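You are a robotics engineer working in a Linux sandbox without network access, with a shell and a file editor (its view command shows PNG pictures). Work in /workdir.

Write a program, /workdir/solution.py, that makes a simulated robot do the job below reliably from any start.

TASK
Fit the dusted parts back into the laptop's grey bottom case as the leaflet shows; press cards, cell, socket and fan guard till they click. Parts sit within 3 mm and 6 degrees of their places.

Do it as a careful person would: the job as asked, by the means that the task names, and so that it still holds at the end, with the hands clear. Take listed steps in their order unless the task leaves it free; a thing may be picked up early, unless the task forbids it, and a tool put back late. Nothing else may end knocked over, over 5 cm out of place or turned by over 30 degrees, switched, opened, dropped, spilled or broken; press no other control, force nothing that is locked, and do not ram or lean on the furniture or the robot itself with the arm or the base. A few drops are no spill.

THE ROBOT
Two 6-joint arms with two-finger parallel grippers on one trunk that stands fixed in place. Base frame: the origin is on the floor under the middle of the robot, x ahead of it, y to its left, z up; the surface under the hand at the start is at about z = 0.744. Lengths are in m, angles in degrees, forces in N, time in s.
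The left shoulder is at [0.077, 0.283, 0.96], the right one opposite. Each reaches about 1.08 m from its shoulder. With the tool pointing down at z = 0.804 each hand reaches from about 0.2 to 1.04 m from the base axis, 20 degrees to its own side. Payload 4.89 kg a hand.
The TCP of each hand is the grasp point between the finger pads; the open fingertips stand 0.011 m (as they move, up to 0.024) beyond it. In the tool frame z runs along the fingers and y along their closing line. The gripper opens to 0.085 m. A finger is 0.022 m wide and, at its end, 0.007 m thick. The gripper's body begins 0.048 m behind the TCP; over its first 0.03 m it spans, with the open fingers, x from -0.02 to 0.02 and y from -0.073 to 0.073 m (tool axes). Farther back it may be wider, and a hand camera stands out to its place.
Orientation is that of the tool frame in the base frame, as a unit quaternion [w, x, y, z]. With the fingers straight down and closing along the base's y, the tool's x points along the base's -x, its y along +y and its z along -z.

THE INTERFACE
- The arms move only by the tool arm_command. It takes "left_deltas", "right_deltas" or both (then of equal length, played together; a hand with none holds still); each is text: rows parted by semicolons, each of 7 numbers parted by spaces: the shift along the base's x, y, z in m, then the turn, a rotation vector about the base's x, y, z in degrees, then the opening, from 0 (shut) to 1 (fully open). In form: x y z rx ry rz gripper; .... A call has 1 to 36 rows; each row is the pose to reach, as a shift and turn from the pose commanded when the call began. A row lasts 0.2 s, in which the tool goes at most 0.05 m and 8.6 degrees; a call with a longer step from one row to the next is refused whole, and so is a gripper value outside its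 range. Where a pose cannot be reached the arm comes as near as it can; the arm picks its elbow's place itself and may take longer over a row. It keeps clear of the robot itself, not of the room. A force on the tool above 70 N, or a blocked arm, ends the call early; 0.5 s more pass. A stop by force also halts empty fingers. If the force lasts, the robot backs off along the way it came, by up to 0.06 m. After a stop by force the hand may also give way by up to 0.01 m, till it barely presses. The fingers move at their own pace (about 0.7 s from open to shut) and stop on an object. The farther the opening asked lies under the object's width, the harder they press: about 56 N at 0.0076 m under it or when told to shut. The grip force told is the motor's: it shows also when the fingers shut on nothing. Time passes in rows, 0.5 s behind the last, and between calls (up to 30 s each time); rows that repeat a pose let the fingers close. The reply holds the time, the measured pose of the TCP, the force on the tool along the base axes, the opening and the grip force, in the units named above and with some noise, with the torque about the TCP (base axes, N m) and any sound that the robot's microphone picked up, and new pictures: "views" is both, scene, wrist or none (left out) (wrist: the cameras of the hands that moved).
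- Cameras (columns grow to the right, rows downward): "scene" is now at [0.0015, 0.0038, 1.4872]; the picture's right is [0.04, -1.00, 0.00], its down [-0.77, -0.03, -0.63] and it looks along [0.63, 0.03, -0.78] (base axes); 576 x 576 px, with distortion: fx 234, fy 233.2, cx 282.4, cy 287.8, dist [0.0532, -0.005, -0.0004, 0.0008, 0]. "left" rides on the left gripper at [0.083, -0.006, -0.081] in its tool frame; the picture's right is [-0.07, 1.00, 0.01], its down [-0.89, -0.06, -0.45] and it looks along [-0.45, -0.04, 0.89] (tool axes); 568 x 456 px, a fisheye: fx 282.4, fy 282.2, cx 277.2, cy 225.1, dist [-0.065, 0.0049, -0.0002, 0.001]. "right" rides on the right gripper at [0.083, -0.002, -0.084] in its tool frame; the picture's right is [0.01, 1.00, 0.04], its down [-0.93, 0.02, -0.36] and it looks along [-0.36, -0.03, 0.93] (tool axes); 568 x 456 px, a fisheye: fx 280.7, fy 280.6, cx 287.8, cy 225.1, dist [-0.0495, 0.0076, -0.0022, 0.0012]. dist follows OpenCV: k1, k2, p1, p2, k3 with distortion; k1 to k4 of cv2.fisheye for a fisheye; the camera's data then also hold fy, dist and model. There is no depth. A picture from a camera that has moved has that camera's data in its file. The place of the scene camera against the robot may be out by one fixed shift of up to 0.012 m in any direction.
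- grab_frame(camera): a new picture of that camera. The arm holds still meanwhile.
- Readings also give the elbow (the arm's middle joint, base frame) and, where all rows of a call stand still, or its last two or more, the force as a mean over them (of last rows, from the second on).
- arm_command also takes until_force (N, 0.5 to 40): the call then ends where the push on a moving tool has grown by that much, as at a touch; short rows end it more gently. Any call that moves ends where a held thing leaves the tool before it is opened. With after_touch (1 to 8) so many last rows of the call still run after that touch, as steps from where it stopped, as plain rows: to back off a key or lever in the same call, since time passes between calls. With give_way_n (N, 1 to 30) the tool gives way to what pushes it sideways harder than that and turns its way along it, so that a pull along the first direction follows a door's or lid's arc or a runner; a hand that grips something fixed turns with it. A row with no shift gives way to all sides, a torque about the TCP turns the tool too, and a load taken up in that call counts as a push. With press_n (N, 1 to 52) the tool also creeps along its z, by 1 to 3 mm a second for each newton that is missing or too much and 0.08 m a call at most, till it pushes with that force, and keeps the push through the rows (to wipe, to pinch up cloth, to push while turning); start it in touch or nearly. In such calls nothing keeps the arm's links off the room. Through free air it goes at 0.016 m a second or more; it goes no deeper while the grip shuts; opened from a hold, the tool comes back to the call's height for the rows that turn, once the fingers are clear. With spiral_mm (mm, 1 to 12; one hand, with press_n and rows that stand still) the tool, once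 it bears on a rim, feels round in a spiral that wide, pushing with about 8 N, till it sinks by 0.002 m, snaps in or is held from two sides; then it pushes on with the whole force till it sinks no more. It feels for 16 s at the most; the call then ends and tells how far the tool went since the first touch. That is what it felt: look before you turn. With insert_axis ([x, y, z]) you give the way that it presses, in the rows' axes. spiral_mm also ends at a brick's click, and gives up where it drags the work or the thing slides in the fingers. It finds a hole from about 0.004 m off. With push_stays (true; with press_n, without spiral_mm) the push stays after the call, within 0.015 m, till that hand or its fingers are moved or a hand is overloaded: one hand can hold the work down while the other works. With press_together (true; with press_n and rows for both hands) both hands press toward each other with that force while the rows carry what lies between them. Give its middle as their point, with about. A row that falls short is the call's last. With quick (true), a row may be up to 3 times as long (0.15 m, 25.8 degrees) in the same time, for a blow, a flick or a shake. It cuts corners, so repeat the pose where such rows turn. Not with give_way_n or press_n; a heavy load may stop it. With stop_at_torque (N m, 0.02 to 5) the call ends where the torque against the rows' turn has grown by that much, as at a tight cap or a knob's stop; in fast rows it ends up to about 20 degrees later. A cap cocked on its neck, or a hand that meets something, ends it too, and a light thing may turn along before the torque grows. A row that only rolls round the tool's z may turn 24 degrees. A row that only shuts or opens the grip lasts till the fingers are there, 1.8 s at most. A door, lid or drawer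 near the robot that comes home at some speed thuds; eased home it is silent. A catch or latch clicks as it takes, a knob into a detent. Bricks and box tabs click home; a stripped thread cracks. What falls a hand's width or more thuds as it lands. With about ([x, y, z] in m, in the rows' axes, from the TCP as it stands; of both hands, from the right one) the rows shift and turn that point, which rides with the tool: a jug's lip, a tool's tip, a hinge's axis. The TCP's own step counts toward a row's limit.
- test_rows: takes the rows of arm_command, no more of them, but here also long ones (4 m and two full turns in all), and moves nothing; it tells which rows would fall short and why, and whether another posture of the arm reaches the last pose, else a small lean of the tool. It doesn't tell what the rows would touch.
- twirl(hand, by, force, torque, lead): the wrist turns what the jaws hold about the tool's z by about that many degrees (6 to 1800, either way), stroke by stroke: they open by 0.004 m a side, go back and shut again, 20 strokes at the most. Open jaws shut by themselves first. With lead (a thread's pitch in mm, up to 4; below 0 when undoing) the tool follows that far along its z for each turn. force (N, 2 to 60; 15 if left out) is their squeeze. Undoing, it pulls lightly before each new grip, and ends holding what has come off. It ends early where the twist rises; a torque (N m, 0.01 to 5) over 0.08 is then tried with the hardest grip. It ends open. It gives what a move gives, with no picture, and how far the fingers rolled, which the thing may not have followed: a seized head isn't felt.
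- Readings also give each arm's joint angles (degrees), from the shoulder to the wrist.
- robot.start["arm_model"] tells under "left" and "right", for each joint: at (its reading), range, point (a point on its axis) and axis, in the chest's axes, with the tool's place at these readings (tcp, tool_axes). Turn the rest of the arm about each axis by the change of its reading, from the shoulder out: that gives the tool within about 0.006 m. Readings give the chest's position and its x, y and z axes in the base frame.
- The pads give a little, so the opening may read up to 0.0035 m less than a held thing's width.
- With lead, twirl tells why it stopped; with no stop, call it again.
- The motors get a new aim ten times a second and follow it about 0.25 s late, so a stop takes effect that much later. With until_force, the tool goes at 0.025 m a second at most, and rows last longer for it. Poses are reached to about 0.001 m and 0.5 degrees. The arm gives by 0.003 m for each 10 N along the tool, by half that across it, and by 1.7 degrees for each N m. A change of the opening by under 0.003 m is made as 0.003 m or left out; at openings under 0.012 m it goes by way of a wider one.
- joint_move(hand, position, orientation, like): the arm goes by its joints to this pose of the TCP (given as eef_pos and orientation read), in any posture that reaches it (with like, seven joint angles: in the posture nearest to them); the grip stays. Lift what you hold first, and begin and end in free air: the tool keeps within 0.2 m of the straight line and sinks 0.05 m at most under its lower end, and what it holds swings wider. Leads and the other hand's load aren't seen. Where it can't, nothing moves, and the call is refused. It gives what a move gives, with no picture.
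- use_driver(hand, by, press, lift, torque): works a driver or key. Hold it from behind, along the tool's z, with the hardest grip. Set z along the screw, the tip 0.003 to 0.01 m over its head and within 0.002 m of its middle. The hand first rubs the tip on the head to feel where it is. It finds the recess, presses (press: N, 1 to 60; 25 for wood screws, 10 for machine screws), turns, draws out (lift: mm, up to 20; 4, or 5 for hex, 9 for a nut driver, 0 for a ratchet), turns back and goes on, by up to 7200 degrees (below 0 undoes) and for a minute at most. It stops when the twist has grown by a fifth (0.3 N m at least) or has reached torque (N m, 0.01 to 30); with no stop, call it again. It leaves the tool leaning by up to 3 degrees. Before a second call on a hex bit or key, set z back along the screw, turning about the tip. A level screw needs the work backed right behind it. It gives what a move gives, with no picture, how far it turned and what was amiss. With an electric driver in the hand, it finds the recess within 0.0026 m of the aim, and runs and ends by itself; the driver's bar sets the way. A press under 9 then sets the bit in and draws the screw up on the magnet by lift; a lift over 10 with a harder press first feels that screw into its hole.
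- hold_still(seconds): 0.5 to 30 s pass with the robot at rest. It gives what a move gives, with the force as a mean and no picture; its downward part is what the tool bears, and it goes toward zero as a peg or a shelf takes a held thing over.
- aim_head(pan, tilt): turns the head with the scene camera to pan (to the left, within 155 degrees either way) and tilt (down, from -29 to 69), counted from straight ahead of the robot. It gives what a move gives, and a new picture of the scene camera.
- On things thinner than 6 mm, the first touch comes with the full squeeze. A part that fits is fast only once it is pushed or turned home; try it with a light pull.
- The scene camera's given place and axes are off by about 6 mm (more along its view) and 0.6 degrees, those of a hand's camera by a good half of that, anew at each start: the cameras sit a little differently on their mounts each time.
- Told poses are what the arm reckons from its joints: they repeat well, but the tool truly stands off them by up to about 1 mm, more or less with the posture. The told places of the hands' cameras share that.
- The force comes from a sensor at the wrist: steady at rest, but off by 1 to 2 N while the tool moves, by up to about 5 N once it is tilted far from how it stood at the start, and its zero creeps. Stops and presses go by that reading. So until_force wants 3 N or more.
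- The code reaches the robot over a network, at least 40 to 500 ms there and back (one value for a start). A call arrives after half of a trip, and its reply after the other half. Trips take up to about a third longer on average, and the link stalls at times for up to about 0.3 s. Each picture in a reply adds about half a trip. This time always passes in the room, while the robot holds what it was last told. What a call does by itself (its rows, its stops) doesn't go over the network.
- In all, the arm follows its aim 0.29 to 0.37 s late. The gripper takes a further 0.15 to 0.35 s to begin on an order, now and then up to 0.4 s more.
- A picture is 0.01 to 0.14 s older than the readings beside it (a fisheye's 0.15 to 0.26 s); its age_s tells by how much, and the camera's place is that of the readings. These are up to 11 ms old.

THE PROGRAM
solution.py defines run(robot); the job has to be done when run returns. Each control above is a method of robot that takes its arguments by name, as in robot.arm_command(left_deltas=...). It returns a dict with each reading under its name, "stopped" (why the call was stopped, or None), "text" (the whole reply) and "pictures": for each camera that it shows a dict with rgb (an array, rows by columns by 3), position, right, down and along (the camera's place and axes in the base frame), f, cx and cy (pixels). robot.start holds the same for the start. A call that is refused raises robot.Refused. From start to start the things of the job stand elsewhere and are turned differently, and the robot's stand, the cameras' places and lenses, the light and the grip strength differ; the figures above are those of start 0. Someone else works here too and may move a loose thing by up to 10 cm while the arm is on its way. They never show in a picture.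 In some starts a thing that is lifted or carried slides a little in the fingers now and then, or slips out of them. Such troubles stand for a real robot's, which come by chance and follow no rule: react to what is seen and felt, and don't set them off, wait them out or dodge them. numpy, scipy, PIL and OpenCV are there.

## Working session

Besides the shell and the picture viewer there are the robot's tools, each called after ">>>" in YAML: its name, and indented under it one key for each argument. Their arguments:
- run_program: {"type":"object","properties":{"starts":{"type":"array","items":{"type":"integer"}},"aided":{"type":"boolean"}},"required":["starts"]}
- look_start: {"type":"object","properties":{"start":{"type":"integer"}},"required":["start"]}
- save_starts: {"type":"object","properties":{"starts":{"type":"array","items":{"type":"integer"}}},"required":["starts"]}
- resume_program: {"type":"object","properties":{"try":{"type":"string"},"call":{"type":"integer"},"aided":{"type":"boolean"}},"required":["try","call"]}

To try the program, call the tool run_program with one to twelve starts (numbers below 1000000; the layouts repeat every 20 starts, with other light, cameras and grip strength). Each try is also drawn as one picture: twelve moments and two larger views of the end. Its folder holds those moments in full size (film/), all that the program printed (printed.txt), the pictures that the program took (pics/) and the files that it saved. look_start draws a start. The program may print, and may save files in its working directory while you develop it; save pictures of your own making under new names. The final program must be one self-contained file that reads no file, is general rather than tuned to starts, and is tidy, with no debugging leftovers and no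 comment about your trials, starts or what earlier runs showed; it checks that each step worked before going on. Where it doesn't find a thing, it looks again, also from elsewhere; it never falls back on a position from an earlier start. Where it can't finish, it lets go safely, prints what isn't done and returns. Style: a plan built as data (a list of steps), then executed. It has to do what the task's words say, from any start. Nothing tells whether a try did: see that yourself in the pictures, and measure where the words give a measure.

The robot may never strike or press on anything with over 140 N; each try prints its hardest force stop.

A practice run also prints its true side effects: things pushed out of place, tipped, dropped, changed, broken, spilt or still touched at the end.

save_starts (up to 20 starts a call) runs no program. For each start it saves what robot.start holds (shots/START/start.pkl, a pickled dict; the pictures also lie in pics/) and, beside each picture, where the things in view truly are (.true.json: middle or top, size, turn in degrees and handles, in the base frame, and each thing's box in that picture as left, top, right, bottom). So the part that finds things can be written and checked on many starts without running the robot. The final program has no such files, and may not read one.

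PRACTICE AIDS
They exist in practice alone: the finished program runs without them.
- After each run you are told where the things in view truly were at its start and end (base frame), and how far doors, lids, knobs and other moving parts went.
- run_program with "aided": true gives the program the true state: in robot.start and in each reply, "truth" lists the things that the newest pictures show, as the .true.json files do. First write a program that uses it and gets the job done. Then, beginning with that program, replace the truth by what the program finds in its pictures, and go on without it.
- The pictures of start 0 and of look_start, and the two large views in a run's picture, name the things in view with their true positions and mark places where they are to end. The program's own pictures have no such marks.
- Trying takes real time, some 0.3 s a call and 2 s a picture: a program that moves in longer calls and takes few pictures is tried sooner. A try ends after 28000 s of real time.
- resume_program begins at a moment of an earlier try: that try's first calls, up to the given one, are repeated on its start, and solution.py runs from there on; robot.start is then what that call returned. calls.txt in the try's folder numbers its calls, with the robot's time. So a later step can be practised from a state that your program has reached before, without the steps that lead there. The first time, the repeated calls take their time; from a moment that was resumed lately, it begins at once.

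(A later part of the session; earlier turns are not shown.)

>>> run_program:
  starts: [1,5]
  aided: true

```text
start 1: the program ran to its end; ended at 987 s after 616 calls; force stops 1, the hardest at 71 N; side effects: none; picture: runs/017_start1/film.png
truly, at the start (base frame, m): dusted mainboard middle [0.663, 0.25, 0.768], turned 126.0 degrees; laptop processor middle [0.582, 0.085, 0.757], turned -75.0 degrees; copper heat pipe middle [0.674, 0.262, 0.753], turned 90.0 degrees; laptop fan middle [0.602, 0.322, 0.752], turned -91.0 degrees; laptop battery middle [0.815, -0.349, 0.753], turned 85.0 degrees; laptop disk middle [0.731, -0.282, 0.761], turned -88.0 degrees; laptop speaker middle [0.596, -0.326, 0.753], turned -5.0 degrees; laptop speaker middle [0.57, -0.371, 0.753], turned -3.0 degrees; port board middle [0.717, -0.411, 0.76], turned -86.0 degrees; steel fan guard middle [0.598, 0.223, 0.757], turned -85.0 degrees; laptop memory card middle [0.583, 0.011, 0.757], turned 90.0 degrees; laptop memory card middle [0.574, -0.084, 0.757], turned 86.0 degrees; wireless card middle [0.576, -0.172, 0.757], turned -71.0 degrees; flash card middle [0.569, -0.231, 0.757], turned -88.0 degrees; clock cell middle [0.581, 0.152, 0.757], turned 90.0 degrees; charging socket middle [0.753, -0.489, 0.747], turned -2.0 degrees
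truly, at the end (base frame, m): dusted mainboard middle [0.798, -0.066, 0.762], turned -91.0 degrees; laptop processor middle [0.821, -0.011, 0.76], turned -92.0 degrees; copper heat pipe middle [0.823, 0.036, 0.76], turned -91.0 degrees; laptop fan middle [0.804, 0.069, 0.757], turned -92.0 degrees; laptop battery middle [0.701, 0.002, 0.758], turned -91.0 degrees; laptop disk middle [0.697, -0.157, 0.762], turned -91.0 degrees; laptop speaker middle [0.647, -0.163, 0.758], turned 88.0 degrees; laptop speaker middle [0.654, 0.06, 0.758], turned -91.0 degrees; port board middle [0.782, -0.191, 0.759], turned -91.0 degrees; steel fan guard middle [0.804, 0.069, 0.761], turned -92.0 degrees; laptop memory card middle [0.773, -0.087, 0.759], turned -92.0 degrees; laptop memory card middle [0.829, -0.089, 0.759], turned -91.0 degrees; wireless card middle [0.768, 0.007, 0.759], turned -93.0 degrees; flash card middle [0.772, -0.144, 0.759], turned -92.0 degrees; clock cell middle [0.833, -0.146, 0.759], turned 120.0 degrees; charging socket middle [0.753, -0.489, 0.747], turned -2.0 degrees
heat pipe: something is in the fingers' way
memory card: the fingers missed it
socket: something is in the fingers' way
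socket: something is in the fingers' way
socket: something is in the fingers' way
socket: something is in the fingers' way
socket: something is in the fingers' way
socket: something is in the fingers' way

start 5: the program ran to its end; ended at 2968 s after 1935 calls; force stops 0; side effects: none; picture: runs/017_start5/film.png
truly, at the start (base frame, m): dusted mainboard middle [0.955, 0.2, 0.768], turned 136.0 degrees; laptop processor middle [0.699, 0.074, 0.759], turned 93.0 degrees; copper heat pipe middle [0.791, 0.23, 0.756], turned 77.0 degrees; laptop fan middle [0.696, 0.293, 0.754], turned 154.0 degrees; laptop battery middle [0.967, -0.342, 0.755], turned 110.0 degrees; laptop disk middle [0.851, -0.31, 0.762], turned 97.0 degrees; laptop speaker middle [0.731, -0.443, 0.754], turned 45.0 degrees; laptop speaker middle [0.8, -0.393, 0.754], turned 122.0 degrees; port board middle [0.883, -0.45, 0.76], turned 138.0 degrees; steel fan guard middle [0.702, 0.208, 0.758], turned 94.0 degrees; laptop memory card middle [0.701, -0.007, 0.758], turned 83.0 degrees; laptop memory card middle [0.707, -0.11, 0.758], turned 84.0 degrees; wireless card middle [0.718, -0.187, 0.758], turned 85.0 degrees; flash card middle [0.723, -0.247, 0.758], turned -57.0 degrees; clock cell middle [0.692, 0.131, 0.758], turned -99.0 degrees; charging socket middle [0.706, -0.346, 0.755], turned 167.0 degrees
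truly, at the end (base frame, m): dusted mainboard middle [0.927, -0.064, 0.763], turned -86.0 degrees; laptop processor middle [0.945, -0.008, 0.761], turned -85.0 degrees; copper heat pipe middle [0.823, -0.044, 0.757], turned -86.0 degrees; laptop fan middle [0.92, 0.071, 0.759], turned -86.0 degrees; laptop battery middle [0.808, -0.01, 0.766], turned -97.0 degrees; laptop disk middle [0.835, -0.165, 0.763], turned -86.0 degrees; laptop speaker middle [0.773, 0.048, 0.759], turned 94.0 degrees; laptop speaker middle [0.787, -0.175, 0.759], turned 95.0 degrees; port board middle [0.922, -0.191, 0.76], turned -86.0 degrees; steel fan guard middle [0.92, 0.071, 0.762], turned 95.0 degrees; laptop memory card middle [0.961, -0.084, 0.761], turned -85.0 degrees; laptop memory card middle [0.905, -0.088, 0.761], turned -86.0 degrees; wireless card middle [0.89, 0.005, 0.761], turned -86.0 degrees; flash card middle [0.909, -0.145, 0.761], turned -85.0 degrees; blue plug middle [0.713, -0.557, 0.747], turned 4.0 degrees; red plug middle [0.771, -0.615, 0.748], turned 4.0 degrees
fan guard: it didn't click
heat pipe: something is in the fingers' way
cell: the arm didn't get there
cell: the fingers missed it
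cell: something is in the fingers' way
cell: something is in the fingers' way
cell: it didn't come up
cell: the fingers missed it
socket: stopped in row 15 (right hand): the held thing left the tool; the commanded pose is now the measured one
socket: it didn't click
socket: it isn't to be seen
socket: it isn't to be seen
socket: it isn't to be seen
socket: it isn't to be seen
battery: it doesn't sit right
battery: it doesn't sit right
battery: it doesn't sit right
battery: stopped in row 7 (right hand): the held thing left the tool; the commanded pose is now the measured one
battery: it didn't come up
battery: it isn't in its seat
speaker: stopped in row 7 (right hand): the held thing left the tool; the commanded pose is now the measured one
speaker: it doesn't sit right
speaker: the fingers missed it
speaker: something is in the fingers' way
speaker: something is in the fingers' way
speaker: something is in the fingers' way
```

```bash
cd /workdir; ls; ls src dev runs; wc -l src/*.py; cd dev; python lg.py 017
```

```text
dev
lst.py
pics
runs
shots
solution.py
src
start0
v
dev:
ba.py
base0.py
c11.pkl
c11b.pkl
c4.py
cal4.pkl
cal7.pkl
ex1.py
ex2.py
ex3.py
ex4.py
ex5.py
ex6.py
ex7.py
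ex8.py
full.py
lg.py
lib.py
m1.py
m11.pkl
m2.py
m3.py
map7.pkl
mk.sh
mv.py
reach.py
rec.py
res.sh
sfm.py
sfm2.py
sfm2b.py
sfm3.py
show.py
t1.py
t10.py
t2.py
t3.py
t4.py
t5.py
t6.py
t7.py
t8.py
t9.py
vt.py
x.py

runs:
002_start1
004_start0
005_start0
006_start4
007_start7
008_start7
009_start4
010_start11
011_start21
011_start25
011_start32
012_start4
013_start4
014_start4
015_start4
016_start4
017_start1
017_start5

src:
p1_geom.py
p2_model.py
p3_parts.py
p4_vision.py
p5_arm.py
p6_plan.py
p7_job.py
   87 src/p1_geom.py
  145 src/p2_model.py
   58 src/p3_parts.py
  291 src/p4_vision.py
  110 src/p5_arm.py
   62 src/p6_plan.py
  382 src/p7_job.py
 1135 total
== 017_start1Traceback (most recent call last):
  File "/workdir/dev/lg.py", line 24, in <module>
    if state=='seat': o.append('v%.1f'%(e[2]-3))
       ^^^^^
NameError: name 'state' is not defined
```

```bash
cd /workdir/src; cat p1*.py p2*.py p3*.py
```

```text
"""Fits the parts of a stripped laptop back into its bottom case.

Every part is described as a few coloured solids. The hand cameras find a part by these colours and
measure its pose by these edges. PLAN lists the leaflet's steps; Job carries them out and checks each.
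Lengths are in millimetres, angles in degrees, poses are 4 x 4 matrices.
"""
import copy
import itertools
from dataclasses import dataclass, replace
from functools import cached_property

import cv2
import numpy as np
from scipy.optimize import least_squares
from scipy.spatial.transform import Rotation


# ---------------------------------------------------------------------------------------- geometry

def frame(x=0.0, y=0.0, z=0.0, yaw=0.0, pitch=0.0, roll=0.0):
    pose = np.eye(4)
    pose[:3, :3] = Rotation.from_euler("ZYX", [yaw, pitch, roll], degrees=True).as_matrix()
    pose[:3, 3] = x, y, z
    return pose


def nudge(change):
    """The poses for six-vectors of a shift and a rotation vector."""
    change = np.array(change, float)
    pose = np.zeros(change.shape[:-1] + (4, 4))
    pose[..., :3, :3] = Rotation.from_rotvec(change[..., 3:], degrees=True).as_matrix()
    pose[..., :3, 3] = change[..., :3]
    pose[..., 3, 3] = 1
    return pose


def offset(origin, pose):
    """The six-vector that leads from one pose to another, in the axes of the first."""
    step = inv(origin) @ pose
    return np.r_[step[:3, 3], Rotation.from_matrix(step[:3, :3]).as_rotvec(degrees=True)]


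def apply(pose, points):
    return np.asarray(points) @ np.swapaxes(pose[..., :3, :3], -1, -2) + (
        pose[:3, 3] if pose.ndim == 2 else pose[:, None, :3, 3])


def raised(pose, height):
    return frame(z=height) @ pose


def yaw_of(pose):
    return np.degrees(np.arctan2(-pose[0, 1], pose[1, 1]))


def tilt_of(pose):
    return np.degrees(np.arccos(min(1.0, abs(pose[2, 2]))))


def levelled(pose):
    return frame(*pose[:3, 3], yaw_of(pose))


def corners(middle, width, depth):
    return middle + np.array([(-1, -1, 0), (1, -1, 0), (1, 1, 0), (-1, 1, 0)]) * (width / 2, depth / 2, 0)


def wrap(angle):
    return (angle + 180) % 360 - 180


def norm(vectors):
    return np.linalg.norm(vectors, axis=-1)


def unit(vectors):
    return vectors / (norm(vectors)[..., None] + 1e-12)


def cheapest(options):
    return min(options, key=lambda option: option[0])[1]


inv = np.linalg.inv
DOWN = frame(pitch=180)


# ------------------------------------------------------------------------------------------ shapes

COLOURS = {
    "any": (np.nan,) * 3, "black": (36, 36, 36), "dark": (62, 62, 62), "grey": (120, 120, 122),
    "steel": (165, 165, 165), "light": (185, 185, 185), "white": (220, 220, 215),
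    "green": (58, 105, 58), "blue": (65, 110, 180), "red": (190, 60, 75), "gold": (200, 165, 85),
    "yellow": (215, 170, 45), "copper": (195, 130, 70), "tray": (85, 125, 170),
}
NAMES = list(COLOURS)
RGB = np.array(list(COLOURS.values()), np.float32)
FLANK_SHADE = np.array([0.85 if name in ("steel", "gold", "copper") else 0.5 for name in NAMES])


@dataclass
class Solid:
    """An upright prism over a convex outline that runs anticlockwise."""
    outline: np.ndarray
    bottom: float
    top: float
    colour: str
    sharp: bool = True


def prism(outline, z, colour, sharp=True):
    """z is (bottom, top), or one height for a flat mark."""
    bottom, top = z if np.ndim(z) else (z, z)
    return [Solid(np.array(outline, float), bottom, top, colour, sharp)]


def box(x, y, width, depth, z, colour, sharp=True):
    """Boxes at every pairing of the x and y given."""
    rim = corners(0, width, depth)[:, :2]
    return [prism(rim + at, z, colour, sharp)[0] for at in itertools.product(np.ravel(x), np.ravel(y))]


def disc(x, y, diameter, z, colour, sharp=True):
    count = int(np.clip(diameter * 1.2, 8, 32))
    angles = np.arange(count) * 2 * np.pi / count
    rim = np.c_[np.cos(angles), np.sin(angles)] * diameter / 2 / np.cos(np.pi / count)
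    return [prism(rim + at, z, colour, sharp)[0] for at in itertools.product(np.ravel(x), np.ravel(y))]


def bar(start, end, width, z, colour):
    start, end = np.array(start, float), np.array(end, float)
    side = unit(end - start)[::-1] * (-width / 2, width / 2)
    return prism([start - side, end - side, end + side, start + side], z, colour)


def brackets(x, y, width, depth, leg, z, colour, wall=2.0):
    """Four corner brackets round a part of this width and depth."""
    width, depth, sides = width + 0.8, depth + 0.8, np.array([-0.5, 0.5])
    return (box(x + sides * (width + wall), y + sides * (depth + wall - leg), wall, leg + wall, z, colour, False)
            + box(x + sides * (width - leg), y + sides * (depth + wall), leg, wall, z, colour, False))


class Shape:
    """A rigid thing made of solids, with its origin under its middle.

    folds tells in how many turns it looks the same from above. If these differ from the side, mark holds
    points of a light patch that only one side has.
    """

    def __init__(self, name, *groups, folds=1, mark=None):
        self.name, self.folds, self.mark = name, folds, mark
        self.solids = [solid for group in groups for solid in group]
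        self.colour = np.array([NAMES.index(solid.colour) for solid in self.solids])
        self.top = np.array([solid.top + 1e-3 * (n + 1) for n, solid in enumerate(self.solids)])
        rims = np.vstack([solid.outline for solid in self.solids])
        self.low, self.high = rims.min(0), rims.max(0)
        self.hull = corners((*(self.low + self.high) / 2, 0), *self.high - self.low)
        self.radius = norm(rims).max()
        self.height = self.top.max()
        self.extent = np.hypot(self.radius, max(self.height, *(-solid.bottom for solid in self.solids)))
        planes, self.first_plane, edges = [], [], []
        spacing = np.clip(self.radius / 18, 1.5, 4.5)
        for n, solid in enumerate(self.solids):
            self.first_plane.append(len(planes))
            planes += [(0, 0, 1, self.top[n]), (0, 0, -1, -solid.bottom)]
            for start, end in zip(solid.outline, np.roll(solid.outline, -1, 0)):
                way = unit(end - start)
                planes.append((way[1], -way[0], 0, way[1] * start[0] - way[0] * start[1]))
                count = max(1, round(norm(end - start) / spacing))
                edges += [(*(start + (end - start) * (k + 0.5) / count), solid.top, *way, 0, n)
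                          for k in range(count) if solid.sharp]
        self.planes = np.array(planes, np.float32)
        edges = np.reshape(edges, (-1, 7))
        self.edge_points, self.edge_ways, self.edge_solid = edges[:, :3], edges[:, 3:6], edges[:, 6].astype(int)

    def cast(self, eye, points):
        """For rays from the eye through the points: how far they get, and the solid they meet (or -1)."""
        slope = self.planes[:, :3] @ np.float32(unit(points - eye)).T + np.float32(1e-12)
        cross = np.float32(self.planes[:, 3] - self.planes[:, :3] @ eye)[:, None] / slope
        spans = list(zip(self.first_plane, self.first_plane[1:] + [len(slope)]))
        entries, exits = np.where(slope < 0, cross, 0), np.where(slope > 0, cross, np.inf)
        enter = np.array([entries[a:b].max(0) for a, b in spans])
        leave = np.array([exits[a:b].min(0) for a, b in spans])
        enter[enter > leave] = np.inf
        depth = enter.min(0)
        return depth, np.where(np.isfinite(depth), enter.argmin(0), -1)

    def edges_seen(self, eye, among):
        """The edge samples that show from the eye, and the change of colour across each (NaN: unknown)."""
        points, solids = self.edge_points[among], self.edge_solid[among]
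        across = unit(np.cross(points - eye, self.edge_ways[among]))
        shows, shades, colours = False, [], []
        for side in (-0.35, 0.35):
            depth, solid = self.cast(eye, points + side * across)
            depth = np.where(solid < 0, 0, depth)
            shows = shows | ((solid == solids) & (abs(depth - norm(points - eye)) < 1.5))
            flank = eye[2] + depth * unit(points + side * across - eye)[:, 2] < self.top[solid] - 0.02
            colours.append(np.where(solid < 0, 0, self.colour[solid]))
            shades.append(RGB[colours[-1]] * np.where(flank, FLANK_SHADE[colours[-1]], 1)[:, None])
        change = shades[1] - shades[0]
        shows &= ~(norm(change) < 5) & (colours[0] + colours[1] > 0)
        return among[shows], across[shows], change[shows]

    @cached_property
    def outline(self):
        """A few plain edge samples of the view from above."""
        among, _, change = self.edges_seen(np.array([0, 0, 30 * self.radius]), np.arange(len(self.edge_solid)))
        among = among[~(norm(change) < 60)]
        return np.random.default_rng(0).permutation(among)[:int(40 + self.radius)]

    @cached_property
    def patches(self):
        """Points on the upper faces and their colours; small patches get more than their share."""
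        rng = np.random.default_rng(0)
        eye = np.array([0, 0, 30 * self.radius])
        aims = np.c_[rng.uniform(self.low, self.high, (3000, 2)), np.zeros(3000)]
        depth, solid = self.cast(eye, aims)
        colour = np.where(solid < 0, 0, self.colour[solid])
        for shift in ((0.8, 0.8, 0), (-0.8, -0.8, 0)):
            beside = self.cast(eye, aims + shift)[1]
            colour[(beside < 0) | (self.colour[beside] != colour)] = 0
        chosen = np.concatenate([np.flatnonzero(colour == c)[:round(np.sqrt((colour == c).mean()) * (25 + self.radius / 2))]
                                 for c in range(1, len(NAMES))])
        return eye + depth[chosen, None] * unit(aims[chosen] - eye), colour[chosen]

    @cached_property
    def surround(self):
        """Points on a ring just outside the shape."""
        ring = corners((*(self.low + self.high) / 2, 0), *self.high - self.low + 9)
        return np.linspace(ring, np.roll(ring, 1, 0), 5, endpoint=False).reshape(-1, 3)


def pins(places, z):
    return [solid for x, y in places for solid in disc(x, y, 8.9, (0, z), "light") + disc(x, y, 3, (z, 8), "gold", False)]


def eyelets(places):
    return [solid for x, y in places for solid in disc(x, y, 9, 1.6, "gold") + disc(x, y, 4.3, 1.6, "any")]


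def card_slot(x, y, width, depth):
    return (box(x, y, width - 4.4, depth - 6.3, (1.6, 3.6), "dark")
            + box(x, y - depth / 2 - 2.3, width - 10, 4, (1.6, 4.2), "white")
            + brackets(x, y, width, depth, 5, (1.6, 6.2), "white"))


TRAY = Shape("tray", box(0, -42, 850, 340, 0, "tray"), box(0, 0, 330, 228, 0, "grey"))
CASE = Shape(
    "case", box(0, 0, 400, 300, -4.5, "tray", False), box(0, 0, 325.8, 223.8, (-4.5, 0), "grey"),
    box((-164, 164), 0, 2.2, 228, (-4.5, 7), "grey"), box(0, (-113, 113), 330, 2.2, (-4.5, 7), "grey"),
    box((-68, -43, 12, 52, 92), (15, 75), 9.8, 21.8, (0, 2.1), "light"), box(148, 36, 9.8, 21.8, (0, 2.1), "light"),
    box(-124, 98, 57.7, 11.7, (0, 1.1), "light"), box(range(-154, -92, 4), 109.5, 2.2, 3, 0.1, "black"),
    pins([(-75, 97), (99, 62), (-38, 1), (127, 12), (127, 60)], 2.1),
    box(-54, -17.5, 26, 5, (0, 4), "white"), box(50.5, -50, 5, 42, (0, 4), "black"))
MAINBOARD = Shape(
    "mainboard", box(0, 0, 190, 110, (0, 1.6), "green"), eyelets([(-87, 47), (87, 12), (-50, -49)]),
    box(-55, 22, 35.9, 35.9, (1.6, 3.6), "white"), brackets(-55, 22, 35, 35, 7.5, (1.6, 7), "white"),
    disc(-55, (-4, 48), 6.7, (1.6, 7.6), "gold"), disc(-55, (-4, 48), 3, (7.6, 15), "steel", False),
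    card_slot(22, 32, 68, 30), card_slot(22, -24, 68, 30), card_slot(-72, -32, 30, 27), card_slot(79, -24, 22, 42),
    disc(79, 37, 23, (1.6, 3.2), "dark"), brackets(79, 37, 20, 20, 4.5, (1.6, 6), "dark"),
    box(-32, -30, 18, 26, (1.6, 10), "dark", False), box(np.linspace(-40.4, -23.6, 7), -30, 1.2, 26, (10, 12.4), "steel"))
PROCESSOR = Shape("processor", box(0, 0, 35, 35, (0, 3), "green"), box(0, 0, 14.8, 10.9, (3, 3.8), "steel"),
                  prism([(-17, -17), (-10.2, -17), (-17, -10.2)], 3.1, "yellow"))
MEMORY = Shape("memory card", box(0, 0, 68, 30, (0, 2), "blue"), box(0, -13.45, 63, 3, 2, "gold"),
               box((-24, -9, 9, 24), 2, 11.3, 13.3, (2, 2.4), "black"))
WIRELESS = Shape("wireless card", box(0, 0, 30, 27, (0, 2), "red"), box(0, -12, 26, 3, 2, "gold"),
                 box(0, 2, 22, 17, (2, 3), "steel"))
FLASH = Shape("flash card", box(0, 0, 22, 42, (0, 2), "black"), box(0, -19.4, 18, 3, 2, "gold"),
              box(0, 8, 15, 17, (2, 3), "white"))
CELL = Shape("cell", disc(0, 0, 19.6, (0, 3), "steel"), disc(0, 0, 2, 3, "dark", False), folds=24)
SOCKET = Shape("socket", box(-6, 0, 6, 13.9, (0, 12), "yellow"), box(3, 0, 12, 14, (0, 12), "steel"))
PORTS = Shape("port board", box(0, 0, 36, 62, (0, 1.6), "green"), eyelets([(-10, -24), (-10, 24)]),
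              box(9, (-11, 11), 16.9, 13.9, (1.6, 9.1), "steel"))
SPEAKER = Shape("speaker", box(0, 0, 55.5, 15.5, (0, 10), "black"), box(0, 0, 30.1, 11.1, (10, 10.5), "grey"),
                disc((-22, 22), 0, 6.6, (10, 10.5), "blue"), folds=2)
GUARD = Shape("fan guard", box(0, 0, 58, 58, (4, 5), "steel"), disc(0, 0, 33.3, 5, "any"), folds=4)
FAN = Shape("fan", box(0, 0, 54, 54, (0, 9.5), "dark"), disc(0, 0, 47.5, 9.5, "black"),
            disc(0, 0, 18.3, 9.5, "grey"), disc(0, 0, 13.7, 9.5, "light"),
            folds=4, mark=np.linspace((-20, 27, 6), (20, 27, 6), 21))
BATTERY = Shape("battery", box(0, 0, 199.6, 53.6, (0, 11.5), "black"), box(-48, -2, 80.2, 36.2, 12.2, "white"),
                box(0, 24.9, 24.1, 4.6, 12.2, "gold"))
DISK = Shape("disk", box(2.5, 0, 95, 69.8, (0, 7), "light"), box(-47.5, 0, 5, 69.8, (0, 7), "dark"),
             box(28.2, -19.9, 8, 8, 7, "dark"), box(0, 0, 3.7, 25.8, (7, 18.8), "blue"))
PIPE_BENDS = [(-62.6, 25), (-1.5, 25), (8, 19.5), (16.3, 3.3), (25.5, -1), (56.3, -1)]
PIPE = Shape("heat pipe", box(-34.3, 25, 57.7, 13.9, (0, 10.4), "any", False),
             box(46.4, -1, 12.1, 61.8, (8.8, 9.8), "steel"), disc(46.4, (-27, 25), 4.5, 9.8, "any"),
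             box(46.4, -1, 29.9, 29.9, (8.8, 10.4), "copper"),
             *[bar(start, end, 8, (10.4, 12.5), "copper") for start, end in zip(PIPE_BENDS, PIPE_BENDS[1:])])
```

```bash
cd /workdir/src; cat p4*.py p5*.py p6*.py
```

```text
# ------------------------------------------------------------------------------------------ vision

def tone(rgb):
    """Log brightness and two log colour ratios; shadows change only the first."""
    mix = np.float32([[1 / 3, 1, -0.5], [1 / 3, -1, -0.5], [1 / 3, 0, 1]])
    return np.log(np.float32(rgb) + 15) @ mix


def sample(image, pixels):
    pixels = np.float32(pixels)
    return cv2.remap(image, pixels[..., 0], pixels[..., 1], cv2.INTER_LINEAR, borderMode=cv2.BORDER_REPLICATE)


def fingertip(opening):
    """How far the fingertips stand beyond the TCP."""
    return np.sqrt(57.5 ** 2 - (opening / 2 - 5.5) ** 2) - 33


def gripper_shape(opening):
    """What the fingers hide, in the tool frame."""
    tip, middle = fingertip(opening), opening / 2 + 7.5
    return Shape("gripper", box(0, (-middle, middle), 25, 17, (tip - 45, tip + 1.5), "any", False),
                 box(0, 0, 44, opening + 80, (-75, tip - 36), "any", False))


class Lens:
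    """What has been learnt about a camera: how it really sits, and its colour cast."""

    def __init__(self):
        self.mount = np.eye(4)
        self.gain = np.ones(3, np.float32)


class Picture:
    """hand is the pose of the tool that carries the camera; riders are the (shape, pose on the tool) in front of it."""

    def __init__(self, data, lens, hand=None, riders=()):
        self.rgb, self.lens, self.hand, self.riders = np.asarray(data["rgb"]), lens, hand, list(riders)
        self.fisheye = data.get("model") == "fisheye"
        self.focal = np.array([data["f"], data.get("fy", data["f"])])
        self.middle = np.array([data["cx"], data["cy"]])
        self.dist = np.array(data.get("dist", np.zeros(5)), float)
        self.told = np.eye(4)
        self.told[:3, :3] = Rotation.from_matrix(np.array([data["right"], data["down"], data["along"]]).T).as_matrix()
        self.told[:3, 3] = np.array(data["position"]) * 1000

    @property
    def pose(self):
        return self.told @ self.lens.mount

    @property
    def eye(self):
        return self.pose[:3, 3]

    def in_tool_frame(self):
        other = copy.copy(self)
        other.told, other.hand = inv(self.hand) @ self.told, np.eye(4)
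        return other

    def project(self, points):
        local, k = apply(inv(self.pose), points), self.dist
        if self.fisheye:
            out = np.hypot(local[..., 0], local[..., 1]) + 1e-9
            angle = np.arctan2(out, local[..., 2])
            flat = local[..., :2] * (angle * np.polyval([*k[::-1], 1], angle ** 2) / out)[..., None]
        else:
            flat = np.clip(local[..., :2] / np.maximum(local[..., 2:], 1), -2, 2)
            flat = flat * np.polyval([k[4], k[1], k[0], 1], norm(flat) ** 2)[..., None]
        return flat * self.focal + self.middle

    def inside(self, pixels):
        size = np.array(self.rgb.shape[1::-1])
        framed = np.all((pixels > 4) & (pixels < size - 5), -1)
        return framed & (norm(pixels - self.middle) < 0.47 * size[0]) if self.fisheye else framed

    def shows(self, points, covers=()):
        """Which points are in the picture, and not behind the fingers or the other (shape, pose) covers."""
        shown = self.inside(self.project(points))
        for shape, pose in [*((shape, self.hand @ pose) for shape, pose in self.riders), *covers]:
            eye, local = apply(inv(pose), self.eye), apply(inv(pose), points)
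            near = shown & (norm(np.cross(unit(local - eye), eye)) < shape.extent)
            if near.any():
                shown[near] = shape.cast(eye, local[near])[0] > norm(local[near] - eye)
        return shown

    def smoothed(self, blur):
        return cv2.GaussianBlur(np.float32(self.rgb), (0, 0), blur) * self.lens.gain

    @cached_property
    def image(self):
        return self.smoothed(0.6)

    def tones(self, points):
        return tone(sample(self.image, self.project(points)[None])[0])

    def flattened(self, places):
        """The picture as it falls on a grid of places, and which of them show."""
        coarse = places[2::4, 2::4]
        shown = np.uint8(self.shows(coarse.reshape(-1, 3))).reshape(coarse.shape[:2])
        shrink = norm(places[0, 1] - places[0, 0]) * self.focal[0] / (self.eye[2] - places[0, 0, 2])
        image = sample(self.smoothed(max(0.3, 0.3 * shrink)), self.project(places))
        return image, cv2.resize(shown, places.shape[1::-1]) > 0


def level_grid(pose, size, pitch):
    x, y = (np.arange(-side / 2, side / 2, pitch) for side in np.broadcast_to(size, 2))
    return apply(pose, np.dstack(np.broadcast_arrays(x, y[:, None], 0)))


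def likeness(tones, colour, shade=0.25):
    """From 0 to 1: how well tones go with the colours of these numbers, allowing for shade and gloss."""
    wanted = tone(RGB)[colour]
    hue, seen = wanted[..., 1:], tones[..., 1:]
    fullness = np.clip(np.sum(seen * hue, -1) / (np.sum(hue * hue, -1) + 1e-6), 0.6, 1.4)
    hue_error = norm(seen - fullness[..., None] * hue) / (0.14 + 0.1 * norm(hue))
    light_error = np.maximum(abs(tones[..., 0] - wanted[..., 0]) - shade, 0) / 0.4
    return np.exp(-0.5 * (hue_error ** 2 + light_error ** 2))


class Overview:
    """A view from straight above, stitched from pictures, in which to search for shapes."""

    def __init__(self, pictures, pose, size, pitch):
        self.pictures, self.pose, self.pitch = pictures, pose, pitch
        self.places = level_grid(pose, size, pitch)
        total, weights = 0, 1e-30
        for picture in pictures:
            image, shown = picture.flattened(self.places)
            weight = (shown * unit(picture.eye - self.places)[..., 2] ** 40)[..., None]
            total, weights = total + weight * image, weights + weight
        shown = cv2.erode(np.uint8(weights > 1e-25), np.ones((3, 3)))
        self.image = np.float32(total / weights)
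        tones = tone(self.image)
        self.colours = [None] + [np.float32(likeness(tones, colour) * shown) for colour in range(1, len(NAMES))]
        slopes = cv2.Scharr(tones, -1, 1, 0, scale=1 / 16) + 1j * cv2.Scharr(tones, -1, 0, 1, scale=1 / 16)
        grain = shown * np.sum(slopes ** 2, 2) / (np.sum(abs(slopes) ** 2, 2) + 0.15 ** 2)
        self.edges = []
        for heading in np.arange(12) * np.pi / 12:
            match = np.float32(np.maximum(-(grain * np.exp(-2j * heading)).real, 0) ** 2)
            self.edges.append((match + 2 * cv2.dilate(match, np.ones((3, 3)))) / 3)

    def search(self, shape, count=4):
        """The likeliest level poses of the shape, as (score, pose), the best first. Bare tray round it counts in favour."""
        points, colours = shape.patches
        rim, ways = shape.edge_points[shape.outline], shape.edge_ways[shape.outline]
        margin, span = int(norm(shape.surround).max() / self.pitch) + 2, shape.radius / self.pitch
        stride = 1 if span < 14 else 2
        rows, columns = self.places.shape[:2]
        colour_maps = {colour: np.pad(self.colours[colour], margin) / len(points) for colour in set(colours)}
        tray_maps = [np.pad(self.colours[NAMES.index("tray")], margin) / len(shape.surround)] * len(shape.surround)
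        edge_maps = [np.pad(edges, margin) / len(rim) for edges in self.edges]

        def summed(layers, places):
            total = np.zeros(self.places[::stride, ::stride].shape[:2], np.float32)
            for layer, (x, y, _) in zip(layers, np.round(places / self.pitch).astype(int) + margin):
                total += layer[y:y + rows:stride, x:x + columns:stride]
            return total

        found = []
        for yaw in np.linspace(0, 360, 4 * max(6, round(span / 2 + 1)), endpoint=False):
            headings = np.round((np.degrees(np.arctan2(ways[:, 1], ways[:, 0])) + yaw) / 15).astype(int) % 12
            score = np.sqrt(summed([colour_maps[colour] for colour in colours], apply(frame(yaw=yaw), points))
                            * summed([edge_maps[heading] for heading in headings], apply(frame(yaw=yaw), rim)))
            score *= 0.8 + 0.2 * summed(tray_maps, apply(frame(yaw=yaw), shape.surround))
            for _ in range(count):
                _, best, _, (column, row) = cv2.minMaxLoc(score)
                found.append((best, self.places[row * stride, column * stride], yaw))
                cv2.circle(score, (column, row), int(span / stride / 2) + 1, 0, -1)
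        chosen = []
        for score, place, yaw in sorted(found, key=lambda entry: -entry[0]):
            if all(norm(place - other) > shape.radius / 2 or abs(wrap((yaw - turn) * shape.folds)) > 50 * shape.folds
                   for _, other, turn in chosen) and len(chosen) < count:
                chosen.append((score, place, yaw))
        face = np.median(points[:, 2])
        return [(score, raised(frame(*place, yaw + yaw_of(self.pose)), -face)) for score, place, yaw in chosen]


def edge_candidates(picture, shape, pose, reach, covers):
    """Looks across each visible edge sample for the picture's three best edges within reach (pixels).

    Gives their distances and strengths, and how each distance answers to a nudge of the pose.
    """
    among = np.flatnonzero(picture.shows(apply(pose, shape.edge_points), covers))
    if len(among):
        among, across, change = shape.edges_seen(apply(inv(pose), picture.eye), among)
    if not len(among):
        return np.zeros((0, 3)), np.zeros((0, 3)), np.zeros((0, 6)), among
    points = shape.edge_points[among]
    pixels = picture.project(apply(pose, points))
    flow = np.stack([picture.project(apply(pose, points + 0.1 * axis)) - pixels for axis in np.eye(3)], -1) * 10
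    along = unit(np.einsum("nij,nj->ni", flow, shape.edge_ways[among]))
    normal = along[:, ::-1] * (1, -1)
    normal *= np.sign(np.einsum("ni,nij,nj->n", normal, flow, across))[:, None]
    shift = np.einsum("ni,nij->nj", normal, flow)

    steps = np.arange(-np.ceil(reach) - 1, np.ceil(reach) + 1.1, 0.5)
    line = pixels[:, None] + steps[:, None] * normal[:, None]
    profile = sum(sample(picture.image, line + side * along[:, None]) for side in (-1.3, 0, 1.3)) / 3
    slope = profile[:, 2:] - profile[:, :-2]
    signed = np.einsum("nsc,nc->ns", slope, unit(np.nan_to_num(change)))
    response = np.where((norm(change) > 55)[:, None], signed, norm(slope))
    before, here, after = response[:, :-2], response[:, 1:-1], response[:, 2:]
    peak = np.where((here > before) & (here >= after) & (here > 0), here, 0)
    place = steps[2:-2] + 0.25 * (after - before) / np.maximum(2 * here - before - after, 1e-6)
    best = np.argsort(-peak, 1)[:, :3]
    peak, place = np.take_along_axis(peak, best, 1), np.take_along_axis(place, best, 1)
    faint = 5 + 0.05 * profile.mean((1, 2))[:, None]
    strength = peak ** 2 / (peak ** 2 + faint ** 2) * np.sqrt(peak / (peak[:, :1] + 1e-6))
    return np.where(peak > 0, place, 0), strength, np.c_[shift, np.radians(np.cross(points, shift))], among


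def fit(shape, pose, pictures, doubt, reach=6.0, covers=(), expected=None):
    """Fits the shape's edges to the pictures. doubt is how far off the expected pose may be, per axis.

    Gives the pose, the share of the visible edge samples that lie on an edge, and their number.
    """
    expected = pose if expected is None else expected
    stiffness = 1 / np.square(np.array(doubt, float))
    for reach in (reach, (reach + 3) / 2.5, 2.5):
        found = [edge_candidates(picture, shape, pose, reach, covers)[:3] for picture in pictures]
        place, strength, answer = (np.vstack(column) for column in zip(*found))
        if len(place) < 8:
            return pose, 0.0, len(place)
        change, strain = np.zeros(6), offset(expected, pose)
        for spread in np.geomspace(reach / 2, max(reach / 6, 0.55), 8):
            belief = strength * np.exp(-0.5 * ((place - (answer @ change)[:, None]) / spread) ** 2)
            belief /= (belief.sum(1, keepdims=True) + 0.4) * spread ** 2 * max(1, len(place) / 60)
            change = np.linalg.solve((answer.T * belief.sum(1)) @ answer + np.diag(stiffness),
                                     answer.T @ (belief * place).sum(1) - stiffness * strain)
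        pose = pose @ nudge(change)
    agreement = strength * np.exp(-0.5 * ((place - (answer @ change)[:, None]) / 0.7) ** 2)
    return pose, float(agreement.max(1).mean()), len(place)


def colour_match(shape, pose, pictures):
    """From 0 to 1: how well the pictures show all of the shape's colours at this pose."""
    points, colours = apply(pose, shape.patches[0]), shape.patches[1]
    matches = []
    for picture in pictures:
        tones = picture.tones(points)
        tones[:, 0] -= np.clip(np.median((tones - tone(RGB)[colours])[:, 0]), -0.6, 0.3)
        matches.append(likeness(tones, colours))
    kinds, counts = np.unique(colours, return_counts=True)
    best = [np.mean(np.array(matches)[:, colours == kind], 1).max() for kind in kinds]
    return float(np.exp(np.average(np.log(np.maximum(best, 0.02)), weights=counts + counts.mean())))


def measure(shape, rough, pictures):
    """The pose of a part that the first picture shows about here, however high and aslant it lies."""
    ray = rough[:3, 3] - pictures[0].eye
    slants = [(0, 0)] + [(8, 0), (-8, 0), (0, 8), (0, -8)] * int(shape.radius > 33)
    heights = (-6, 0, 6) if shape.radius < 100 else (-4, 4, 12, 20)
    starts = [frame(*ray * height / ray[2]) @ rough @ frame(0, 0, 0, 0, *slant) for height in heights for slant in slants]
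    fits = sorted((fit(shape, start, pictures, (5, 5, 5, 6, 6, 8), 6 + shape.radius / 20) for start in starts),
                  key=lambda result: -result[1])
    return max((fit(shape, pose, pictures, (5, 5, 5, 6, 6, 8), 4) for pose, _, _ in fits[:3]), key=lambda result: result[1])


def calibrate(pictures, spot, size=300, pitch=0.5):
    """Finds how a camera really sits on its hand: rays from two pictures to the same speck must meet."""
    lens, specks, pairs = pictures[0].lens, [], []
    places = level_grid(frame(*spot), size, pitch)
    sift = cv2.SIFT_create(900, contrastThreshold=0.012, enable_precise_upscale=True)
    for picture in pictures:
        image, shown = picture.flattened(places)
        keys, looks = sift.detectAndCompute(np.uint8(np.sqrt(np.clip(image.mean(2), 0, 255) * 255)), np.uint8(shown))
        specks.append((places[0, 0] + pitch * np.reshape([(*key.pt, 0) for key in keys], (-1, 3)), looks))
    for (i, (first, first_looks)), (j, (second, second_looks)) in itertools.combinations(enumerate(specks), 2):
        if min(len(first), len(second)) > 10 and norm(pictures[i].eye - pictures[j].eye) > 25:
            matches = [(best.distance, best.queryIdx, best.trainIdx)
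                       for best, rival in cv2.BFMatcher().knnMatch(first_looks, second_looks, k=2)
                       if best.distance < 0.7 * rival.distance]
            pairs += [(i, j, *first[a], *second[b]) for _, a, b in sorted(matches) if norm(first[a] - second[b]) < 25][:80]
    if len(pairs) < 100:
        return False
    pairs = np.array(pairs)
    told = np.array([picture.told for picture in pictures])[pairs[:, :2].astype(int)]
    poses = told @ lens.mount
    rays = unit(np.einsum("nkij,nki->nkj", poses[..., :3, :3], pairs[:, 2:].reshape(-1, 2, 3) - poses[..., :3, 3]))

    def gaps(mount):
        poses = told @ nudge(mount)
        ways = np.einsum("nkij,nkj->nki", poses[..., :3, :3], rays)
        return np.sum(unit(np.cross(ways[:, 0], ways[:, 1])) * (poses[:, 0, :3, 3] - poses[:, 1, :3, 3]), 1)

    rough = least_squares(gaps, np.zeros(6), loss="soft_l1", f_scale=0.3)
    result = least_squares(gaps, rough.x, loss="cauchy", f_scale=0.15)
    lens.mount = nudge(result.x)
    return np.median(abs(result.fun)) < 0.6


# -------------------------------------------------------------------------------------------- arms

WIDE = 85.0
FINGER_WIDTH = 22.0
HAND_LENGTH = 242.3
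WRIST_OFFSET = 99.7


class Trouble(Exception):
    """Something didn't go as it should."""


def twist_and_swing(pose):
    """Splits a tool orientation into a turn about the vertical and the lean that is left."""
    turn = Rotation.from_matrix(pose[:3, :3] @ DOWN[:3, :3])
    twist = np.degrees(2 * np.arctan2(*turn.as_quat()[2:]))
    return wrap(twist), (Rotation.from_euler("z", -twist, degrees=True) * turn).as_rotvec(degrees=True)


class Arm:
    def __init__(self, robot, side):
        self.robot, self.side, self.lens = robot, side, Lens()
        self.floor = None       # the height of the case's floor, as this arm reckons it
        self.clicked = False
        self.note(robot.start)
        self.opening = min(self.width, WIDE)
        self.camera = apply(inv(self.pose), self.picture().eye)
        model = robot.start["arm_model"][side]
        joints, across = np.array(model["point"]) * 1000, np.array(model["axis"][1])
        self.base = joints[0] + np.array(robot.start["chest position"]) * 1000
        self.length = norm(np.cross(np.diff(joints[2:5], axis=0), across)).sum()
        self.sidestep = (joints[6] - joints[0]) @ across

    def note(self, reply):
        self.reply = reply
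        self.pose = np.eye(4)
        self.pose[:3, :3] = Rotation.from_quat(np.roll(reply[self.side + "_orientation"], -1)).as_matrix()
        self.pose[:3, 3] = np.array(reply[self.side + "_eef_pos"]) * 1000
        self.width = reply[self.side + "_gripper_width"] * 1000
        self.force = np.array(reply[self.side + "_wrist_force"])
        self.holding = reply[self.side + "_finger_force"] > 8 and self.width > 1
        self.clicked |= any(sound in str(reply.get("heard")) for sound in ("snap", "click"))

    def posture(self, pose):
        """How much of the arm's length is left at this pose, and where the shoulder then points."""
        wrist = pose[:3, 3] - HAND_LENGTH * pose[:3, 2] - self.base
        heading = np.arctan2(wrist[1], wrist[0]) - np.arcsin(np.clip(self.sidestep / norm(wrist[:2]), -1, 1))
        across = np.array([-np.sin(heading), np.cos(heading), 0])
        wrist -= WRIST_OFFSET * unit(np.cross(pose[:3, 2], across))
        return self.length - norm(np.cross(wrist, across)), np.degrees(heading)

    def reaches(self, pose, spare=10):
        left, heading = self.posture(pose)
        return spare < left < 550 and abs(wrap(twist_and_swing(pose)[0] - heading)) < 171

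    def path(self, start, end, stride):
        """Poses from start to end that turn the way the wrist can go."""
        ends = []
        for pose in (start, end):
            (twist, swing), heading = twist_and_swing(pose), self.posture(pose)[1]
            ends.append(np.r_[pose[:3, 3], heading + wrap(twist - heading), swing])
        way = ends[1] - ends[0]
        count = int(max(norm(way[:3]) / stride, np.hypot(way[3], 1.2 * norm(way[4:])) / 7.8)) + 1
        return [frame(*step[:4]) @ nudge([0, 0, 0, *step[4:]]) @ DOWN for step in np.linspace(*ends, count + 1)[1:]]

    def move(self, *targets, opening=None, stride=45, rest=0, **options):
        """Goes through the poses and rests so many rows. Gives why it was stopped, or None.

        The rows count from the measured pose, so each move makes up for the error that the last one left.
        """
        self.opening = self.opening if opening is None else float(np.clip(opening, 0, WIDE))
        origin = self.pose
        stops = [origin, *(targets or [origin])]
        poses = [pose for leg in zip(stops, stops[1:]) for pose in self.path(*leg, stride)] + stops[-1:] * rest
        while poses:
            rows = []
            while poses and len(rows) < 36 and (not rows or norm(rows[-1][3:6]) < 150):
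                goal = poses.pop(0)
                turn = Rotation.from_matrix(goal[:3, :3] @ origin[:3, :3].T).as_rotvec(degrees=True)
                rows.append(np.r_[(goal - origin)[:3, 3] / 1000, turn, self.opening / WIDE])
            text = "; ".join(" ".join(f"{value:.6f}" for value in row) for row in rows)
            self.note(self.robot.arm_command(**{self.side + "_deltas": text}, **options))
            if self.reply["stopped"]:
                return self.reply["stopped"]
            origin = goal
        return None

    def picture(self):
        data = self.robot.grab_frame(camera=self.side)["pictures"][self.side]
        return Picture(data, self.lens, self.pose, [(gripper_shape(self.width), np.eye(4))])

    def viewpoints(self, spot, height, twist, lean, slant):
        """Poses with the camera this high over a spot, and how far each strays from what is asked."""
        ahead = height * np.tan(np.radians(slant))
        bearing = np.degrees(np.arctan2(*(spot - self.base)[1::-1]))
        for back, turn in itertools.product(range(0, 45, 4), (0, 20, -20, 60, -60, 100, -100, 140, -140)):
            pose = (frame(*spot, bearing, -back) @ frame(yaw=twist + turn - bearing)
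                    @ frame(-ahead, 0, height, pitch=-lean) @ DOWN @ frame(*-self.camera))
            yield raised(pose, max(0, spot[2] + 55 - pose[2, 3])), back + abs(turn) / 5

    def hull(self, opening):
        """The outermost points of the hand, in the tool frame."""
        return np.vstack([corners((0, 0, fingertip(opening)), FINGER_WIDTH, opening + 14),
                          corners((0, 0, -48), 40, 146), corners(self.camera + (0, 0, 10), 50, 50)])

    def park(self):
        rest = frame(*self.base + (390, np.sign(self.base[1]) * 130, 40), np.clip(twist_and_swing(self.pose)[0], -100, 100))
        self.move(raised(self.pose, 15), rest @ DOWN)


# -------------------------------------------------------------------------------------------- plan

@dataclass(frozen=True)
class Grip:
    """Two faces of a part that the fingers can pinch, or a place to press on, in the part's axes."""
    at: tuple               # the middle between the faces' upper edges
    across: float           # the heading of the closing line
    width: float = 0.0
    bite: float = 0.0       # how far the fingertips go below the upper edges
    play: float = 0.0       # how far the fingers may go along the faces
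    cost: float = 0.0

    def tool(self, lean=0, flip=0, slide=0.0, cant=0):
        """The tool's pose. It leans about the closing line and cants across it; flip moves the camera round."""
        angle = np.radians(abs(lean))
        along, rise = FINGER_WIDTH / 2 * np.cos(angle), FINGER_WIDTH / 2 * np.sin(angle)
        depth = self.bite + min(rise, self.bite / 4)
        overhang = max(0.0, along - 0.4 * depth / (np.tan(angle) + 1e-9))
        return (frame(*self.at, self.across - 90, 0, cant) @ frame(slide + np.sign(lean) * overhang, 0, rise - depth, 0, -lean)
                @ frame(yaw=flip) @ DOWN @ frame(z=-fingertip(self.width)))


@dataclass(frozen=True)
class Step:
    part: Shape
    host: Shape
    seat: tuple             # where the part's origin belongs on the host
    grips: tuple
    press: tuple = ()       # where to press it till it clicks
    drop: float = 2.5       # how high over its seat it may be let go


def both_ways(at, width=0.0):
    return Grip(at, 0, width), Grip(at, 90, width)


MEMORY_GRIPS = Grip((0, 0, 2), 90, 30, 4, play=14), Grip((0, 0, 2), 0, 68, 4.3, play=4, cost=6)
SPEAKER_GRIPS = Grip((0, 0, 10), 0, 56, 4.5, play=4), Grip((0, 0, 10), 90, 16, 4, play=16, cost=15)
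PLAN = [
    Step(MAINBOARD, CASE, (12, 50, 2.1), (Grip((-32, -30, 12.4), 90, 26, 7.5), Grip((-32, -30, 12.4), 0, 18, 5, cost=8))),
    Step(PROCESSOR, MAINBOARD, (-55, 22, 3.6), (Grip((0, 0, 3), 0, 35, 4, play=6),), drop=7),
    Step(FAN, CASE, (-124, 52, 0.5), (Grip((0, 0, 9.5), 90, 54, 5.5, play=6), Grip((0, 0, 9.5), 0, 54, 4.5, play=6, cost=4))),
    Step(GUARD, CASE, (-124, 52, 6.5), (Grip((0, 0, 5), 90, 58, 4.5, play=6), Grip((0, 0, 5), 0, 58, 4, play=6, cost=4)),
         both_ways((0, 0, 5), 38), drop=3),
    Step(PIPE, MAINBOARD, (-101.4, 23, -1), (Grip((46.4, -1, 9.8), 90, 62, 5, play=5), Grip((-20, 25, 10.4), 90, 14, 4, play=5, cost=5))),
    Step(MEMORY, MAINBOARD, (22, 32, 3.6), MEMORY_GRIPS, both_ways((0, 0, 2.4)), drop=7),
    Step(MEMORY, MAINBOARD, (22, -24, 3.6), MEMORY_GRIPS, both_ways((0, 0, 2.4)), drop=7),
    Step(CELL, MAINBOARD, (79, 37, 3.2), (Grip((0, 0, 3), 0, 20, 4), Grip((0, 0, 3), 90, 20, 4)), both_ways((0, 0, 3)), drop=7),
    Step(FLASH, MAINBOARD, (79, -24, 3.6), (Grip((0, 0, 2), 0, 22, 4, play=4), Grip((0, 0, 2), 90, 42, 4, play=3, cost=6)),
         both_ways((0, 0, 3)), drop=7),
    Step(WIRELESS, MAINBOARD, (-72, -32, 3.6), (Grip((0, 0, 2), 0, 30, 4, play=5), Grip((0, 0, 2), 90, 27, 4, play=5, cost=5)),
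         both_ways((0, 0, 3)), drop=7),
    Step(SOCKET, CASE, (141, 93, 0), (Grip((0, 0, 12), 0, 18, 5.5), Grip((0, 0, 12), 90, 14, 5.5, cost=8)),
         both_ways((0, 0, 12)), drop=3),
    Step(PORTS, CASE, (137, 36, 2.1), (Grip((9, 0, 9.1), 90, 36, 5.5), Grip((9, 0, 9.1), 0, 17, 5, cost=5))),
    Step(DISK, CASE, (105, -50, 0), (Grip((0, 0, 18.8), 0, 4, 8),)),
    Step(BATTERY, CASE, (-54, -49, 0), (Grip((0, 0, 11.5), 90, 54, 6, play=40),)),
    Step(SPEAKER, CASE, (-112, -97, 0), SPEAKER_GRIPS),
    Step(SPEAKER, CASE, (112, -99, 0), SPEAKER_GRIPS),
]
```

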